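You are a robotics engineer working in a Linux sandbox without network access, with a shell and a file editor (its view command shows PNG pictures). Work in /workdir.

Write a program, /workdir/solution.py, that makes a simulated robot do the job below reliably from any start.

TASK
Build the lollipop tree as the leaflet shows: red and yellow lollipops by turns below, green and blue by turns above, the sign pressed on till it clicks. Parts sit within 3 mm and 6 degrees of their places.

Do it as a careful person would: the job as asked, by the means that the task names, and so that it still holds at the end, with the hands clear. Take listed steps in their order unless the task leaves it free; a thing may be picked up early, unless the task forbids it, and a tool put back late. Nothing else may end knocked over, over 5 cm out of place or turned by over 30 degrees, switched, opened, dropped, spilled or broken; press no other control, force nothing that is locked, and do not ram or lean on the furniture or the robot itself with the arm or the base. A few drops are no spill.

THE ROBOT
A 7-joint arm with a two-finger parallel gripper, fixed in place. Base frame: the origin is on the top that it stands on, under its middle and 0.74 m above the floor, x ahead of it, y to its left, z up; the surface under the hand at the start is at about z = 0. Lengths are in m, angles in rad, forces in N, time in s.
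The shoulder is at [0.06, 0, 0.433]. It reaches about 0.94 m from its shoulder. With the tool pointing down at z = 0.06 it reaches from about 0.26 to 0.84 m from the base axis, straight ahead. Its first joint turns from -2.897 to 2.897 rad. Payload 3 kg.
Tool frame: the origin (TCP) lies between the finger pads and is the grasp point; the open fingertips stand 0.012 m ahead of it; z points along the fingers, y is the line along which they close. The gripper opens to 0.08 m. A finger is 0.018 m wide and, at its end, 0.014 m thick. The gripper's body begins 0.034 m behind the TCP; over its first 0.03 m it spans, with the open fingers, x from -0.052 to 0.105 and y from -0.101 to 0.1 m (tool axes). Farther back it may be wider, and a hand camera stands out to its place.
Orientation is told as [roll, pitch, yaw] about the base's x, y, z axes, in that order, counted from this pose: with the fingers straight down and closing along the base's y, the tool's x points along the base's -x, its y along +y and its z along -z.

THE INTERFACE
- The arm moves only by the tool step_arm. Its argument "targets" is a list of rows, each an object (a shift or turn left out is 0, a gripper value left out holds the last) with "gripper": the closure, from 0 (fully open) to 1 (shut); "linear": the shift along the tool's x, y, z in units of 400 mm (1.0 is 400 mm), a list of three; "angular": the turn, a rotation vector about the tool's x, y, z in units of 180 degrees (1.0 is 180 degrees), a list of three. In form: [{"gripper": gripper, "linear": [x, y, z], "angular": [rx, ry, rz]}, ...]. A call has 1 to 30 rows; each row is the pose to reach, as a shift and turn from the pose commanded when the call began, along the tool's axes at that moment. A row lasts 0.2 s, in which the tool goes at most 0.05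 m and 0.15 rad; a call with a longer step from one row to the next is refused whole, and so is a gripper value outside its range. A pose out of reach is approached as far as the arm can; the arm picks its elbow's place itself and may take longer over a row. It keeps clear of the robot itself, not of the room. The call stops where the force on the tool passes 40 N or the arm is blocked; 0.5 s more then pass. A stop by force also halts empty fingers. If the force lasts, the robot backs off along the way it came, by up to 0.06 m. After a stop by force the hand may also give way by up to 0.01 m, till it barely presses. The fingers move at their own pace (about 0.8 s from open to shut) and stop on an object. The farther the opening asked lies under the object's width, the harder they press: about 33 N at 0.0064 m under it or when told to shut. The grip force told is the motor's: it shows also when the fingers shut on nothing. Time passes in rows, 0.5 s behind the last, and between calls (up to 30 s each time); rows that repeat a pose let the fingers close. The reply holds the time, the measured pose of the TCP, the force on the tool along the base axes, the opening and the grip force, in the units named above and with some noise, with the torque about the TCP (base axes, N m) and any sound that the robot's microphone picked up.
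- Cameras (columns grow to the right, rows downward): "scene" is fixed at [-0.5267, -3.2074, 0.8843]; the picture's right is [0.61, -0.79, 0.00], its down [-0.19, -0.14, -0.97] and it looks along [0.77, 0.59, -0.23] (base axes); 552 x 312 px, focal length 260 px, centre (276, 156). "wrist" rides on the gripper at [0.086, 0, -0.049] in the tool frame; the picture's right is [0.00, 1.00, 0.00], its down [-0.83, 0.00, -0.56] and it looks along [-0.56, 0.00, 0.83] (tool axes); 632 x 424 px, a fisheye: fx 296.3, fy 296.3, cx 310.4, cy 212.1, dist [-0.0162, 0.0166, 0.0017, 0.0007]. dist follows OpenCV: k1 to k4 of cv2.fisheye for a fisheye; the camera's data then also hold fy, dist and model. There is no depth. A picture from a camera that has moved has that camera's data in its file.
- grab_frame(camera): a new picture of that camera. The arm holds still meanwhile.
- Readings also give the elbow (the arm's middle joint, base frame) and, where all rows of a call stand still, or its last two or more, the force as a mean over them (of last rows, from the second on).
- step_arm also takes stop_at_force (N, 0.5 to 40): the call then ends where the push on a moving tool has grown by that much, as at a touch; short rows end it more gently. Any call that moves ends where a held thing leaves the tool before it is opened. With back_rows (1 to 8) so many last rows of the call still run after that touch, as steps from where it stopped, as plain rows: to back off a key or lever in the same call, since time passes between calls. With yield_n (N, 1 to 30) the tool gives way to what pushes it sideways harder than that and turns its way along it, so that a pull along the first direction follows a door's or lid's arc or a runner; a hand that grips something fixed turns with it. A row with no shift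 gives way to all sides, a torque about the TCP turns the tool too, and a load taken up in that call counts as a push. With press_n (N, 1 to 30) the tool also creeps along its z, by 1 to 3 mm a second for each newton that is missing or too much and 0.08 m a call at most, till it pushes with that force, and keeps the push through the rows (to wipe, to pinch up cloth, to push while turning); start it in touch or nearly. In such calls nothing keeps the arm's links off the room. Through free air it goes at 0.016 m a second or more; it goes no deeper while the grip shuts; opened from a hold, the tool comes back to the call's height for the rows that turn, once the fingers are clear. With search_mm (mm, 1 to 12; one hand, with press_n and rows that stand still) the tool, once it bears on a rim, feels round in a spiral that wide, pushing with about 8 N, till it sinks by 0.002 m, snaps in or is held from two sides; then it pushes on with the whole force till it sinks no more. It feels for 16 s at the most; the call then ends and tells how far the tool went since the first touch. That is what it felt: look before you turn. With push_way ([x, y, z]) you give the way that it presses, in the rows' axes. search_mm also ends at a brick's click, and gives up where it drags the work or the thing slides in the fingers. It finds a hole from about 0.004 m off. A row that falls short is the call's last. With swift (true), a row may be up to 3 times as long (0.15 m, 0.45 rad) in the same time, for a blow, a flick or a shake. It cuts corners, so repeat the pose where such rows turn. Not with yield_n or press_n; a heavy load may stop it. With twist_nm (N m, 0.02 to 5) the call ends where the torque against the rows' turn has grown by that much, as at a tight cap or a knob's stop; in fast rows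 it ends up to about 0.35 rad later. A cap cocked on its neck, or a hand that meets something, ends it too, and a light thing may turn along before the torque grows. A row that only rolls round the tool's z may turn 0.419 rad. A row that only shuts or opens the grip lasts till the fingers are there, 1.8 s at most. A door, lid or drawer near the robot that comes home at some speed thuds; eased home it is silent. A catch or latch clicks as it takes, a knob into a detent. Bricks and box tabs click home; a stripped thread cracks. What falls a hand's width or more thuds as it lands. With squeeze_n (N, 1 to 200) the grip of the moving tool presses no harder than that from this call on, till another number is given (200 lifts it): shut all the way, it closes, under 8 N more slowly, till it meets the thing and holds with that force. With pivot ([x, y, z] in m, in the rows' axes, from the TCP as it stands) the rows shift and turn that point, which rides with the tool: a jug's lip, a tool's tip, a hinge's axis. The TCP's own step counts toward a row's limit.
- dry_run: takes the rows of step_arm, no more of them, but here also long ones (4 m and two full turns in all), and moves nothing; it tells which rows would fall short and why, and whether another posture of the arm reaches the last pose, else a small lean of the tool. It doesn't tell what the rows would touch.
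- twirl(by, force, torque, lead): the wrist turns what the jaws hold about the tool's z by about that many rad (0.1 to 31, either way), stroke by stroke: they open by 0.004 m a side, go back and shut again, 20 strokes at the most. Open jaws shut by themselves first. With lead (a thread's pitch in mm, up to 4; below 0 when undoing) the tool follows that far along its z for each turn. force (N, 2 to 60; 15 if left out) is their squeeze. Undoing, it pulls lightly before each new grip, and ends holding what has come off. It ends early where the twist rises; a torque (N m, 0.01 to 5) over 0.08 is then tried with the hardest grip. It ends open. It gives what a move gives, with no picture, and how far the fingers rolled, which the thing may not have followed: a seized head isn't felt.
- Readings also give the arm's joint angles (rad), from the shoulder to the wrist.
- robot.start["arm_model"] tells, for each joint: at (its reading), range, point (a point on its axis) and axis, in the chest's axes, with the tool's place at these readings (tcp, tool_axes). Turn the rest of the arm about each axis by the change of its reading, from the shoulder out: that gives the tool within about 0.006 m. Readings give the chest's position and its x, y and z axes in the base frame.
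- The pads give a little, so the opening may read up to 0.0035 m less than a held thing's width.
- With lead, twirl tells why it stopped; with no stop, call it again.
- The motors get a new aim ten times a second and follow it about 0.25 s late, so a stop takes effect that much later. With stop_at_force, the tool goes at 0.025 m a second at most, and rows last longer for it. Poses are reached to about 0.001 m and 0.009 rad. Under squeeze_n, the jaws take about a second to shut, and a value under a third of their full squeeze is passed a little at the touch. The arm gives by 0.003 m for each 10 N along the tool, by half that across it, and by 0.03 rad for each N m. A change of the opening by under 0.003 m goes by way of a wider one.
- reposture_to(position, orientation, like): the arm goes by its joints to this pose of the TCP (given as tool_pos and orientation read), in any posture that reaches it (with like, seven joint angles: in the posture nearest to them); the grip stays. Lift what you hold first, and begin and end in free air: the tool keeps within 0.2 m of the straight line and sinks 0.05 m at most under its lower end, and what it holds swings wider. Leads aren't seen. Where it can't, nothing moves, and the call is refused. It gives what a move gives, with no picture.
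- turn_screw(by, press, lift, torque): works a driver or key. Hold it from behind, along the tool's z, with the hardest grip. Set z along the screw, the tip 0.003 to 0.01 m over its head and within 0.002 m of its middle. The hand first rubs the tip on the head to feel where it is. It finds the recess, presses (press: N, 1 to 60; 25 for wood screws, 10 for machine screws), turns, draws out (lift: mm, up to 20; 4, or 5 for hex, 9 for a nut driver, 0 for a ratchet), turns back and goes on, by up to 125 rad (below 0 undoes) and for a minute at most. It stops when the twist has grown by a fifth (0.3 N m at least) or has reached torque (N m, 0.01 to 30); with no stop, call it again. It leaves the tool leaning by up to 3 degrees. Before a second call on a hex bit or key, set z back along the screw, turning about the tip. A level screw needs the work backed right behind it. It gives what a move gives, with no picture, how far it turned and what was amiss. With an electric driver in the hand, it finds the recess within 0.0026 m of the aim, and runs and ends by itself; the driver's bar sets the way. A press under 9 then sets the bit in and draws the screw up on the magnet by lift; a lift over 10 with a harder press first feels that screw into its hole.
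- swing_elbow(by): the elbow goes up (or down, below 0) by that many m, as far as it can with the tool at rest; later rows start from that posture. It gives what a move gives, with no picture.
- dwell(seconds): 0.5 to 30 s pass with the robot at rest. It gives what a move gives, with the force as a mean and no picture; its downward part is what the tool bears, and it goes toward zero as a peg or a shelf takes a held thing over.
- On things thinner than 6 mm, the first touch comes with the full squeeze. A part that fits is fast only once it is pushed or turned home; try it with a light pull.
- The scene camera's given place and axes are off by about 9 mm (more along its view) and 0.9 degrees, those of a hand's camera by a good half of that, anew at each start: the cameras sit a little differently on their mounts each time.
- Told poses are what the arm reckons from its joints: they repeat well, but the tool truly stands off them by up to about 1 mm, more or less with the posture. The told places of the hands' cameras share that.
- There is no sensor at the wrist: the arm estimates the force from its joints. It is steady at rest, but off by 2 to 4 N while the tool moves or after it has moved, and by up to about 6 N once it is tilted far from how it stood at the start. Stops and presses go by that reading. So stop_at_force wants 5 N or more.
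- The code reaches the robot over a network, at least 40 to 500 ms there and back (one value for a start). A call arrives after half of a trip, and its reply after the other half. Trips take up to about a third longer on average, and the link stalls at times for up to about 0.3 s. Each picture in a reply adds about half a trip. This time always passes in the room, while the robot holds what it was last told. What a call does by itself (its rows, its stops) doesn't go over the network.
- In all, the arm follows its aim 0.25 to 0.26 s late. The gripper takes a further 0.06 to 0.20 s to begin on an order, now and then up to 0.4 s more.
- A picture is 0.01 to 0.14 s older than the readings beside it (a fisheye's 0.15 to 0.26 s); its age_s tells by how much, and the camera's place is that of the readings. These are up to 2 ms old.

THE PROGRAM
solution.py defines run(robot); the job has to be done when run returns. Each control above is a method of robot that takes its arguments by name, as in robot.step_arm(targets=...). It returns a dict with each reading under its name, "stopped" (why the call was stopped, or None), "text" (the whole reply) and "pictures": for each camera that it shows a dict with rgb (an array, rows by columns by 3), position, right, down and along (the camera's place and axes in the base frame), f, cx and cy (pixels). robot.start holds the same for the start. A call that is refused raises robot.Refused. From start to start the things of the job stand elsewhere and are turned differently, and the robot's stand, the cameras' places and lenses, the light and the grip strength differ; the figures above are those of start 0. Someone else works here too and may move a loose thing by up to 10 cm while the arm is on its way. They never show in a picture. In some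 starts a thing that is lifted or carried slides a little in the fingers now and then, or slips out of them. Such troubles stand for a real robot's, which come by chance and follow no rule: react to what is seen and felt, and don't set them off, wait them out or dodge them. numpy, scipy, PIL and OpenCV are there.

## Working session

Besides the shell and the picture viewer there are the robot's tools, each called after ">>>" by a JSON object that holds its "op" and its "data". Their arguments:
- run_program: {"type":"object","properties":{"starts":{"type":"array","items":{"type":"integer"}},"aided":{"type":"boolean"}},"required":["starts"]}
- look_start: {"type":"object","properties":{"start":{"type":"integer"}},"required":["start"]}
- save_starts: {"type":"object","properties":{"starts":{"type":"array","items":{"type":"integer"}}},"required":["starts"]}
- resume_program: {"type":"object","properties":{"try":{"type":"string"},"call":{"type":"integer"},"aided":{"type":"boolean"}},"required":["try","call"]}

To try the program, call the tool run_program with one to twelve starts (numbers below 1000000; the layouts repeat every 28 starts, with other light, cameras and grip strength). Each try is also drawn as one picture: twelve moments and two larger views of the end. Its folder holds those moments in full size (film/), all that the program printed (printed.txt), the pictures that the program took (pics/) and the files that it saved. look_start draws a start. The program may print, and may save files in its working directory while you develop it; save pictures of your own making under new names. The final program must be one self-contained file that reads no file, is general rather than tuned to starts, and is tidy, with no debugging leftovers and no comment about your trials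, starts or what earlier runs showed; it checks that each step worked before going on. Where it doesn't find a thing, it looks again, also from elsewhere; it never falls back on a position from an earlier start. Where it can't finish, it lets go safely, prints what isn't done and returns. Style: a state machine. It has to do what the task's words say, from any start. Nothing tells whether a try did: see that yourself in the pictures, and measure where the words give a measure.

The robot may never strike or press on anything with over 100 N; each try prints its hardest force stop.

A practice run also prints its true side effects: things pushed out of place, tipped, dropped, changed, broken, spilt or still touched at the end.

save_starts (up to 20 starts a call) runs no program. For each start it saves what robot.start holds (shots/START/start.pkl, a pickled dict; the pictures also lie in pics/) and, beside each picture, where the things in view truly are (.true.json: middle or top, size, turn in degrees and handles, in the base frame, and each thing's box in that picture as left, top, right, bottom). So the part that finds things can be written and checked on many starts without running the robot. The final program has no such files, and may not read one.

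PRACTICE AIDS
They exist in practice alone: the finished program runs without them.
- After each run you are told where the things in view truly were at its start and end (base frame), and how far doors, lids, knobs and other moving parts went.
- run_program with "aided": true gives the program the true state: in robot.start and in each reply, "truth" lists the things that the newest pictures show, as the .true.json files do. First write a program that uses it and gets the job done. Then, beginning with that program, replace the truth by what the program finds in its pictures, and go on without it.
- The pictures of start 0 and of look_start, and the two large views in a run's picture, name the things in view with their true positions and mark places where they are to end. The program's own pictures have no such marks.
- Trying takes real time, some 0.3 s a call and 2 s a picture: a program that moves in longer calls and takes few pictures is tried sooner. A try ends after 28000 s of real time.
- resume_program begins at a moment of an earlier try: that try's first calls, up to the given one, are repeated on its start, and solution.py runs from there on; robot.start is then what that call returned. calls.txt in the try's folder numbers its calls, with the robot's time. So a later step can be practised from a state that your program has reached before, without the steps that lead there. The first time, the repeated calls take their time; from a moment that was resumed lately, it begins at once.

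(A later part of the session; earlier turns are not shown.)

```bash
cd /workdir && cat build.sh && for f in src/*.py; do echo "#### $f"; cat $f; done
```

```text
#!/bin/bash
cd /workdir
python3 - <<'PY'
import glob
open('core.py','w').write('\n\n'.join(open(f).read() for f in sorted(glob.glob('src/*.py'))))
PY
#### src/00_head.py
"""Builds the lollipop tree."""

import cv2
import numpy as np
from scipy import ndimage
from scipy.optimize import least_squares
from scipy.spatial.transform import Rotation
#### src/10_geometry.py
# ---------------------------------------------------------------- geometry

UP = np.array([0.0, 0.0, 1.0])
TOOL_DOWN = np.diag([-1.0, 1.0, -1.0])


def unit(v):
    v = np.asarray(v, float)
    return v / np.maximum(np.linalg.norm(v, axis=-1, keepdims=True), 1e-12)


def norm(v):
    return np.linalg.norm(v, axis=-1)


def wrap(angle, period=2 * np.pi):
    return (angle + period / 2) % period - period / 2


def turn(rotvec):
    return Rotation.from_rotvec(np.array(rotvec, float)).as_matrix()


def turn_of(matrix):
    return Rotation.from_matrix(matrix).as_rotvec()


def heading(angle):
    angle = np.asarray(angle, float)
    return np.stack([np.cos(angle), np.sin(angle), np.zeros_like(angle)], -1)


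def bearing(v):
    return np.arctan2(v[..., 1], v[..., 0])


def turn_onto(a, b):
    """The smallest rotation that takes direction a to direction b."""
    axis = np.cross(a, b)
    return turn(unit(axis) * np.arctan2(norm(axis), np.dot(a, b)))


class Pose:
    """A rigid frame: axes R and origin p."""

    def __init__(self, R=None, p=(0.0, 0.0, 0.0)):
        self.R = np.eye(3) if R is None else np.array(R, float)
        self.p = np.array(p, float)

    def __matmul__(self, other):
        return Pose(self.R @ other.R, self.R @ other.p + self.p)

    def __call__(self, points):
        return np.asarray(points, float) @ self.R.T + self.p

    def inverse(self):
        return Pose(self.R.T, -self.R.T @ self.p)

    def shifted(self, shift):
        return Pose(self.R, self.p + shift)

    def nudged(self, twist):
        """Shifted by twist[:3] and turned by twist[3:], both along its own axes."""
        return self @ Pose(turn(twist[3:]), twist[:3])

    def towards(self, other, share):
        return Pose(self.R @ turn(share * turn_of(self.R.T @ other.R)), self.p + share * (other.p - self.p))

    def gap_to(self, other):
        return norm(other.p - self.p), norm(turn_of(self.R.T @ other.R))

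    @property
    def axis(self):
        return self.R[:, 2]

    @property
    def yaw(self):
        return bearing(self.R[:, 0])


def upright(position, yaw=0.0):
    return Pose(turn(UP * yaw), position)


def tool_axes(yaw, pitch=0.0, roll=0.0):
    """Tool axes with the camera facing the heading yaw; pitch swings the fingers that way."""
    return turn(UP * yaw) @ turn([roll, 0, 0]) @ turn([0, -pitch, 0]) @ TOOL_DOWN
#### src/20_kinematics.py
# ---------------------------------------------------------------- kinematics

class Kinematics:
    """Forward and inverse kinematics of the arm, for many postures at once."""

    def __init__(self, start):
        model = start['arm_model']
        chest = Pose(np.array(start['chest axes']).T, start['chest position'])
        self.zero = np.array(model['at'])
        self.low, self.high = np.array(model['range']).T
        self.points = chest(model['point'])
        self.axes = unit(np.array(model['axis']) @ chest.R.T)
        u, _, vt = np.linalg.svd(np.array(model['tool_axes']).T)
        self.tool = chest @ Pose(u @ vt, model['tcp'])
        self.skew = np.cross(np.eye(3)[None], self.axes[:, None])

    def forward(self, q):
        """Tool axes, tool places, joint points and joint axes for postures q (n x 7)."""
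        change = np.atleast_2d(q) - self.zero
        n = len(change)
        R, p = np.tile(np.eye(3), (n, 1, 1)), np.zeros((n, 3))
        points, axes = np.empty((n, 7, 3)), np.empty((n, 7, 3))
        for j, K in enumerate(self.skew):
            points[:, j], axes[:, j] = R @ self.points[j] + p, R @ self.axes[j]
            angle = change[:, j, None, None]
            R = R @ (np.eye(3) + np.sin(angle) * K + (1 - np.cos(angle)) * (K @ K))
            p = points[:, j] - R @ self.points[j]
        return R @ self.tool.R, R @ self.tool.p + p, points, axes

    def natural(self, R, p):
        """Elbow-up postures from which to solve for these tool poses."""
        wrist = p - 0.2 * R[:, :, 2]
        q = np.tile([0.0, 0.3, 0.0, 2.1, 0.0, 0.75, 0.0], (len(p), 1))
        q[:, 0] = bearing(wrist - self.points[0])
        middle = (self.low[6] + self.high[6]) / 2
        q[:, 6] = middle + wrap(q[:, 0] - bearing(R[:, :, 1]) + np.pi / 2 - middle)
        return q

    def inverse(self, poses, seeds=None, margin=0.08, rounds=40):
        """Postures for the tool poses, and which of them were reached inside the joint limits."""
        R, p = np.array([t.R for t in poses]), np.array([t.p for t in poses])
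        low, high = self.low + margin, self.high - margin
        q = np.clip(self.natural(R, p) if seeds is None else np.array(seeds, float), low, high)
        for k in range(rounds + 1):
            Rq, pq, points, axes = self.forward(q)
            error = np.hstack([p - pq, 0.3 * turn_of(R @ Rq.transpose(0, 2, 1))])
            if k == rounds:
                return q, norm(error) < 5e-4
            J = np.concatenate([np.cross(axes, pq[:, None] - points), 0.3 * axes], 2).transpose(0, 2, 1)
            pull = 0.5 * (np.maximum(low + 0.35 - q, 0) - np.maximum(q - high + 0.35, 0))
            pull[:, [2, 4]] -= [0.3, 0.1] * q[:, [2, 4]]
            pull *= k < rounds - 8
            free = np.ones_like(q)
            for _ in range(2):
                Jf, wish = J * free[:, None], pull * free
                rest = error - (Jf @ wish[..., None])[..., 0]
                gain = np.linalg.solve(Jf @ Jf.transpose(0, 2, 1) + 2e-4 * np.eye(6), rest[..., None])
                step = wish + (Jf.transpose(0, 2, 1) @ gain)[..., 0]
                free = free * ~(((q <= low) & (step < 0)) | ((q >= high) & (step > 0)))
            step *= np.minimum(1, 0.4 / np.maximum(np.abs(step).max(1, keepdims=True), 1e-9))
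            q = np.clip(q + step, low, high)
#### src/25_shapes.py
# ---------------------------------------------------------------- shapes

TABLE_RGB = np.array([150.0, 125.0, 95.0])


class Paint:
    """A colour as it looks once the table has been balanced to TABLE_RGB."""

    def __init__(self, rgb, hue, saturation, least_value):
        self.contrast = unit(np.array(rgb) - TABLE_RGB)
        self.hue, self.saturation, self.least_value = hue, saturation, least_value

    def covers(self, hsv):
        low, high = self.hue
        return (((hsv[..., 0] - low) % 360 <= high - low) & (hsv[..., 2] >= self.least_value)
                & (hsv[..., 1] >= self.saturation[0]) & (hsv[..., 1] <= self.saturation[1]))


PAINTS = {
    'white': Paint((190, 178, 165), (0, 360), (0.0, 0.25), 120),
    'teal': Paint((45, 115, 112), (145, 200), (0.2, 1.0), 30),
    'pink': Paint((190, 50, 95), (320, 368), (0.25, 1.0), 70),
    'red': Paint((185, 45, 45), (348, 373), (0.5, 1.0), 60),
    'yellow': Paint((220, 170, 45), (36, 56), (0.6, 1.0), 100),
    'green': Paint((70, 135, 55), (80, 135), (0.35, 1.0), 45),
    'blue': Paint((60, 95, 160), (205, 240), (0.35, 1.0), 50),
}
DARKER = -unit([1.0, 1.0, 1.0])
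ANY_CONTRAST = np.zeros(3)


def spokes(axis, count):
    """Evenly spread unit vectors at right angles to the axis."""
    first = unit(np.cross(axis, np.eye(3)[np.argmin(np.abs(axis))]))
    angles = np.arange(count)[:, None] * 2 * np.pi / count
    return np.cos(angles) * first + np.sin(angles) * np.cross(axis, first)


def count_round(radius, spacing):
    return int(np.clip(2 * np.pi * radius / spacing, 8, 160))


class Drum:
    """A solid cylinder. Its outline is sought by `contrast`; with None it only hides things."""

    def __init__(self, start, end, radius, contrast):
        self.start, self.radius, self.contrast = np.array(start, float), radius, contrast
        self.axis, self.length = unit(end - self.start), norm(end - self.start)

    def outline(self, eye, spacing):
        """Points of the silhouette, with their tangents and outward directions."""
        out = spokes(self.axis, count_round(self.radius, spacing))
        pieces = []
        for height, side in ((0.0, -1), (self.length, 1)):
            rim = self.start + height * self.axis + self.radius * out
            edge = ((eye - rim) @ self.axis * side > 0) != (np.sum((eye - rim) * out, 1) > 0)
            pieces.append((rim[edge], np.cross(self.axis, out[edge]), out[edge] + side * self.axis))
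        across = eye - self.start - self.axis * ((eye - self.start) @ self.axis)
        share = self.radius / max(norm(across), 1e-9)
        heights = np.arange(spacing / 2, self.length, spacing)[:, None]
        for side in (-1, 1) if share < 1 else ():
            out = unit(across) * share + side * np.cross(self.axis, unit(across)) * np.sqrt(1 - share ** 2)
            same = np.ones_like(heights)
            pieces.append((self.start + self.radius * out + heights * self.axis, same * self.axis, same * out))
        return [np.concatenate(column) for column in zip(*pieces)]

    def crossed(self, points, ways, pad):
        """Which rays from the points meet the drum, grown by pad."""
        height, rise = (points - self.start) @ self.axis, ways @ self.axis + 1e-12
        off, drift = points - self.start - height[:, None] * self.axis, ways - rise[:, None] * self.axis
        a, b = np.sum(drift * drift, 1) + 1e-12, np.sum(off * drift, 1)
        square = b * b - a * (np.sum(off * off, 1) - (self.radius + pad) ** 2)
        root = np.sqrt(np.maximum(square, 0))
        ends = np.sort([(-pad - height) / rise, (self.length + pad - height) / rise], 0)
        enter, leave = np.maximum((-b - root) / a, ends[0]), np.minimum((root - b) / a, ends[1])
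        return (square > 0) & (leave > np.maximum(enter, 0))

    def beads(self):
        """Spheres (x, y, z, radius) that stand for the drum in clearance checks."""
        if self.length > 1.5 * self.radius:
            size = min(self.radius, self.length / 2)
            heights = np.linspace(size / 2, self.length - size / 2, int(self.length / size / 1.2) + 1)
            centres, size = self.start + heights[:, None] * self.axis, self.radius
        else:
            size = max(self.length / 2, 0.003)
            radii = np.arange(self.radius - size, 0, -0.016)
            centres = np.vstack([r * spokes(self.axis, count_round(r, 0.008 if r == radii[0] else 0.016))
                                 for r in radii]) + self.start + self.axis * self.length / 2
        return np.column_stack([centres, np.full(len(centres), size)])


class Ball:
    def __init__(self, centre, radius, contrast):
        self.centre, self.radius, self.contrast = np.array(centre, float), radius, contrast

    def outline(self, eye, spacing):
        way, share = unit(eye - self.centre), min(self.radius / norm(eye - self.centre), 1)
        out = spokes(way, count_round(self.radius, spacing))
        return self.centre + self.radius * (share * way + np.sqrt(1 - share ** 2) * out), np.cross(way, out), out

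    def crossed(self, points, ways, pad):
        ahead = np.maximum(np.sum((self.centre - points) * ways, 1), 0)
        return norm(points + ahead[:, None] * ways - self.centre) < self.radius + pad

    def beads(self):
        return np.array([[*self.centre, self.radius]])


class Hole:
    """The dark mouth of a bore, seen only from near its axis."""

    contrast = DARKER

    def __init__(self, centre, axis, radius):
        self.centre, self.axis, self.radius = np.array(centre, float), axis, radius

    def outline(self, eye, spacing):
        facing = unit(eye - self.centre) @ self.axis > 0.7
        out = spokes(self.axis, count_round(self.radius, spacing / 2))[:None if facing else 0]
        return self.centre + self.radius * out, np.cross(self.axis, out), out


class Shape:
    """A part's solids and holes in its own frame, whose z runs up along the part."""

    def __init__(self, name, paint, solids, holes=(), core=()):
        self.name, self.paint, self.solids, self.holes = name, paint, solids, list(holes)
        self.core = np.array(core, float)
        self.beads = np.vstack([solid.beads() for solid in solids])

    def crossed(self, points, ways, pad, but=None):
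        met = np.zeros(len(points), bool)
        for solid in self.solids:
            if solid is not but:
                met |= solid.crossed(points, ways, pad)
        return met

    def outline(self, eye, spacing):
        """The visible edges from this eye: points, tangents, outward directions, contrasts."""
        drawn = [item for item in self.solids + self.holes if item.contrast is not None]
        pieces = [item.outline(eye, spacing) for item in drawn]
        points, tangents, outward = (np.concatenate(column) for column in zip(*pieces))
        owner = np.repeat(np.arange(len(drawn)), [len(piece[0]) for piece in pieces])
        contrast = np.array([item.contrast for item in drawn])[owner]
        hole = np.array([isinstance(item, Hole) for item in drawn])[owner]
        ways = unit(eye - points)
        seen = ~self.crossed(points + 0.004 * hole[:, None] * ways, ways, -0.0002)
        for solid in self.solids:
            if solid.contrast is not None:
                alike = (contrast == solid.contrast).all(1) & (owner != drawn.index(solid)) & ~hole
                seen &= ~(alike & solid.crossed(points, -ways, 0.0007))
        return points[seen], tangents[seen], outward[seen], contrast[seen]
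#### src/26_kit.py
# ---------------------------------------------------------------- the kit

POLE_TOP = 0.185
SOCKET_LEAN = np.radians(20)
SOCKET_DEPTH = 0.022
HEAD_RADIUS = 0.016
STICK_REACH = 0.084
SIGN_MIDDLE = 0.050
WHITE, TEAL = PAINTS['white'].contrast, PAINTS['teal'].contrast


def ring(radius, z, count=12):
    return radius * spokes(UP, count) + z * UP


def tier_shape(name, radius, socket_radius, count):
    solids = [Drum(0.0012 * UP, 0.005 * UP, radius, WHITE), Drum(0.004 * UP, 0.034 * UP, 0.013, WHITE)]
    holes, mouths = [Hole(0.034 * UP, UP, 0.0054)], []
    for k in range(count):
        spoke = upright((0, 0, 0), 2 * np.pi * k / count)
        mouth = spoke @ Pose(turn([0, SOCKET_LEAN, 0]), (socket_radius, 0, 0.027))
        solids.append(Drum(mouth([0, 0, -0.023]), mouth.p, 0.006, WHITE))
        holes.append(Hole(mouth([0, 0, -0.0018]), mouth.axis, 0.0025))
        mouths.append(mouth)
    shape = Shape(name, 'white', solids, holes, ring(0.62 * radius, 0.005))
    shape.mouths = mouths
    return shape


def lollipop_shape(paint):
    return Shape(paint + ' lollipop', paint,
                 [Ball((0, 0, 0), HEAD_RADIUS, PAINTS[paint].contrast), Drum(-0.019 * UP, -0.009 * UP, 0.0115, None),
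                  Drum(-0.031 * UP, -0.019 * UP, 0.006, None), Drum(-STICK_REACH * UP, -0.03 * UP, 0.002, WHITE)],
                 core=np.vstack([ring(0.008, 0.004), ring(0.004, -0.006, 4)]))


FOOT = Shape('foot', 'teal', [Drum(0 * UP, 0.015 * UP, 0.0715, TEAL), Drum(0.015 * UP, 0.04 * UP, 0.013, None),
                              Drum(0.04 * UP, POLE_TOP * UP, 0.005, None)], core=ring(0.055, 0.017))
LARGE_TIER = tier_shape('large tier', 0.068, 0.0631, 8)
SMALL_TIER = tier_shape('small tier', 0.046, 0.0422, 4)
SPACER = Shape('spacer', 'teal', [Drum(0 * UP, 0.044 * UP, 0.0108, TEAL)], [Hole(0.044 * UP, UP, 0.0058)],
               np.linspace(0.006, 0.038, 8)[:, None] * UP)
SIGN = Shape('sign', 'pink', [Drum(0 * UP, 0.021 * UP, 0.0093, TEAL),
                              Drum([0, -0.004, SIGN_MIDDLE], np.array([0, 0.004, SIGN_MIDDLE]), 0.028, ANY_CONTRAST)],
             core=SIGN_MIDDLE * UP + 0.02 * spokes(np.array([0.0, 1.0, 0.0]), 12))
LOLLIPOPS = {paint: lollipop_shape(paint) for paint in ('red', 'yellow', 'green', 'blue')}


class Part:
    def __init__(self, shape, pose):
        self.shape, self.pose = shape, pose

    def beads(self, pose=None):
        pose = self.pose if pose is None else pose
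        return np.column_stack([pose(self.shape.beads[:, :3]), self.shape.beads[:, 3]])

    def hides(self, points, eye):
        back = self.pose.inverse()
        return self.shape.crossed(back(points), unit(back(eye) - back(points)), 0.0015)
#### src/27_hand.py
# ---------------------------------------------------------------- the hand

PALM = 0.034
FULL_GAP = 0.08
BODY_BOXES = np.array([[[-0.052, -0.101, -0.064], [0.105, 0.101, -PALM]],
                       [[-0.055, -0.103, -0.11], [0.115, 0.103, -0.064]]])
PALM_BOX = np.array([[[-0.03, -0.101, -0.1], [0.023, 0.101, -PALM]]])


def finger_boxes(gap):
    """Boxes (low corner, high corner) round the two fingers, in the tool frame."""
    one = np.array([[[-0.009, 0.0, -0.008], [0.009, 0.0145, 0.012]],
                    [[-0.010, 0.003, -0.016], [0.010, 0.021, -0.008]],
                    [[-0.011, 0.006, -PALM], [0.011, 0.0265, -0.016]]]) + [0, gap / 2, 0]
    return np.concatenate([one, np.sort(one * [1, -1, 1], 1)])


def box_gaps(boxes, points):
    """Distances of points (... x 3) from each box; below zero inside."""
    over = np.maximum(boxes[:, 0] - points[..., None, :], points[..., None, :] - boxes[:, 1])
    return norm(np.maximum(over, 0)) + np.minimum(over.max(-1), 0)


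def boxes_between(boxes, eye, points, pad):
    """Which points are hidden from the eye by one of the boxes."""
    way = (points - eye)[..., None, :] + 1e-12
    ends = (boxes[:, 0] - pad - eye) / way, (boxes[:, 1] + pad - eye) / way
    enter, leave = np.minimum(*ends).max(-1), np.maximum(*ends).min(-1)
    return ((enter < leave) & (enter < 1) & (leave > 0)).any(-1)
#### src/30_camera.py
# ---------------------------------------------------------------- camera

def told_pose(picture):
    u, _, vt = np.linalg.svd(np.array([picture['right'], picture['down'], picture['along']]).T)
    return Pose(u @ vt, picture['position'])


class Rig:
    """What is known about the wrist camera: its told seat on the tool, how far it truly sits
    off that (a twist), and the gains that balance the table to TABLE_RGB."""

    def __init__(self, seat):
        self.seat, self.error, self.gains = seat, np.zeros(6), None


class View:
    """A picture of the wrist camera, taken with the fingers `gap` apart."""

    def __init__(self, picture, rig, gap):
        self.rgb = np.asarray(picture['rgb'], np.float32)
        self.light = (self.rgb / 255) ** 2.2
        self.told, self.rig = told_pose(picture), rig
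        self.focal = np.array([picture['f'], picture.get('fy', picture['f'])])
        self.centre = np.array([picture['cx'], picture['cy']])
        self.dist = np.append(np.array(picture.get('dist', np.zeros(4)))[::-1], 1)
        self.size = np.array(self.rgb.shape[1::-1])
        self.hand = np.concatenate([finger_boxes(gap), PALM_BOX])
        self.masks = {}

    @property
    def pose(self):
        return self.told.nudged(self.rig.error)

    @property
    def tool(self):
        return self.told @ self.rig.seat.inverse()

    def project(self, points):
        local = self.pose.inverse()(points)
        radius = np.maximum(norm(local[..., :2]), 1e-9)
        theta = np.minimum(np.arctan2(radius, local[..., 2]), 1.6)
        bent = theta * np.polyval(self.dist, theta * theta)
        return local[..., :2] * (bent / radius)[..., None] * self.focal + self.centre

    def shows(self, points, pixels=None, pad=0.001):
        """Which points lie within the picture and are not hidden by the hand."""
        pixels = self.project(points) if pixels is None else pixels
        shown = (np.all((pixels > 3) & (pixels < self.size - 4), -1)
                 & (norm((pixels - self.centre) / self.focal) < 1.03))
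        doubtful = shown & (pixels[..., 1] > self.centre[1])
        into_tool = self.tool.inverse()
        shown[doubtful] = ~boxes_between(self.hand, into_tool(self.pose.p), into_tool(points[doubtful]), pad)
        return shown

    def sample(self, image, pixels):
        flat = np.asarray(pixels, np.float32).reshape(-1, 2)
        block = np.resize(flat, (len(flat) // 1024 + 1, 1024, 2))
        values = cv2.remap(image, block, None, cv2.INTER_LINEAR, borderMode=cv2.BORDER_REPLICATE)
        return values.reshape((-1,) + image.shape[2:])[:len(flat)].reshape(pixels.shape[:-1] + image.shape[2:])

    def mask(self, paint):
        """1 where the picture has this paint, else 0."""
        if self.rig.gains is None:
            return PAINTS[paint].covers(cv2.cvtColor(self.rgb, cv2.COLOR_RGB2HSV)).astype(np.float32)
        if paint not in self.masks:
            balanced = cv2.GaussianBlur(self.rgb, (0, 0), 0.8) * self.rig.gains.astype(np.float32)
            self.masks[paint] = PAINTS[paint].covers(cv2.cvtColor(balanced, cv2.COLOR_RGB2HSV)).astype(np.float32)
        return self.masks[paint]

    def edges(self, pixels, normals, contrast, reach):
        """Offsets along the normals to the nearest fitting edges, and how strong these are."""
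        steps = np.arange(-reach - 2, reach + 2.01, 0.5)
        line = pixels[:, None] + steps[:, None] * normals[:, None]
        beside = (normals[:, ::-1] * [1, -1])[:, None]
        profile = sum(self.sample(self.light, line + k * beside) for k in (-1, 0, 1)) / 3
        level = ndimage.uniform_filter1d(profile.mean(2), 17, axis=1, mode='nearest') + 0.004
        drop = -2 * ndimage.gaussian_filter1d(profile, 1.4, axis=1, order=1, mode='nearest')
        slope = np.where(contrast.any(1)[:, None], np.maximum(np.sum(drop * contrast[:, None], 2), 0), norm(drop))
        strength = slope * 116 / level ** 0.55
        peak = (slope[:, 1:-1] >= slope[:, :-2]) & (slope[:, 1:-1] >= slope[:, 2:])
        merit = peak * (np.minimum(strength, 40) * np.exp(-0.5 * (steps / reach) ** 2))[:, 1:-1]
        row, best = np.arange(len(pixels)), merit.argmax(1) + 1
        before, at, after = (slope[row, best + k] for k in (-1, 0, 1))
        shift = np.clip(0.25 * (before - after) / np.minimum(before - 2 * at + after, -1e-9), -0.5, 0.5)
        return steps[best] + shift, strength[row, best] * (merit.max(1) > 0)
#### src/35_fit.py
# ---------------------------------------------------------------- fitting outlines

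LEVEL = np.array([0.02, 0.02, 2e-5, 2e-4, 2e-4, 0.3])
MOUNT_SPREAD = np.array([0.006] * 3 + [0.012] * 3)
LEAST_EDGE = 5.0


def match(view, part, reach, others=()):
    """Outline points of the part, their normals in the picture, and the edges found near them."""
    eye = view.pose.p
    spacing = 2.5 * norm(eye - part.pose(part.shape.core.mean(0))) / view.focal[0]
    points, tangents, outward, contrast = part.shape.outline(part.pose.inverse()(eye), spacing)
    points = part.pose(points)
    seen = view.shows(points)
    for other in others:
        if other is not part and seen.any():
            seen &= ~other.hides(points, eye)
    points, tangents, outward = points[seen], tangents[seen] @ part.pose.R.T, outward[seen] @ part.pose.R.T
    if not len(points):
        return points, np.zeros((0, 2)), np.zeros(0), np.zeros(0)
    pixels = view.project(points)
    normals = unit(view.project(points + 1e-4 * tangents) - pixels)[:, ::-1] * [1, -1]
    normals *= np.sign(np.sum((view.project(points + 1e-4 * outward) - pixels) * normals, 1))[:, None]
    return (points, normals) + view.edges(pixels, normals, contrast[seen], reach)


def support(part, views, others=(), within=1.2):
    """The share of the part's visible outline that lies on edges, and the number of points tried."""
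    found = [match(view, part, 1.5 * within, others)[2:] for view in views]
    offsets, strengths = (np.concatenate(column) for column in zip(*found))
    merit = (np.abs(offsets) < within) * np.clip(strengths / LEAST_EDGE - 0.5, 0, 1)
    return merit.sum() / max(len(merit), 1), len(merit)


def fit(parts, views, spread=LEVEL, reaches=(6, 4, 2, 2), others=(), calibrate=False):
    """Moves the parts until their outlines lie on the edges in the views. `spread` tells how far
    each may shift and turn along its own axes. With calibrate, the camera's seat is solved too."""
    rig, count = views[0].rig, len(parts)
    priors = [part.pose for part in parts]
    firmness = np.concatenate([np.tile(spread, count), MOUNT_SPREAD if calibrate else np.full(6, 1e-9)]) ** -2.0
    for reach in reaches:
        rows, offsets, weights = [], [], []
        for k, part in enumerate(parts):
            for view in views:
                points, normals, offset, strength = match(view, part, reach, others)
                pixels, eye = view.project(points), view.pose
                slope = np.stack([np.sum((view.project(points + 1e-5 * way) - pixels) * normals, 1) / 1e-5
                                  for way in np.eye(3)], 1)
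                row = np.zeros((len(points), 6 * count + 6))
                for column, frame, sign in ((6 * k, part.pose, 1), (6 * count, eye, -1)):
                    row[:, column:column + 3] = sign * slope @ frame.R
                    row[:, column + 3:column + 6] = sign * np.cross(points - frame.p, slope) @ frame.R
                rows.append(row)
                offsets.append(offset)
                weights.append(np.clip(strength / LEAST_EDGE - 0.7, 0, 2) / 2)
        rows, offsets, weights = np.vstack(rows), np.concatenate(offsets), np.concatenate(weights)
        moves = [prior.inverse() @ part.pose for prior, part in zip(priors, parts)]
        strayed = np.concatenate([np.append(move.p, turn_of(move.R)) for move in moves] + [rig.error * calibrate])
        step = np.zeros(len(firmness))
        for scale in np.geomspace(reach, max(reach / 5, 0.4), 6):
            weighted = rows.T * (weights / (1 + ((offsets - rows @ step) / scale) ** 2) ** 1.5)
            step = np.linalg.solve(weighted @ rows + np.diag(firmness), weighted @ offsets - firmness * strayed)
        for k, part in enumerate(parts):
            part.pose = part.pose.nudged(step[6 * k:6 * k + 6])
        if calibrate:
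            rig.error = rig.error + step[-6:]
```

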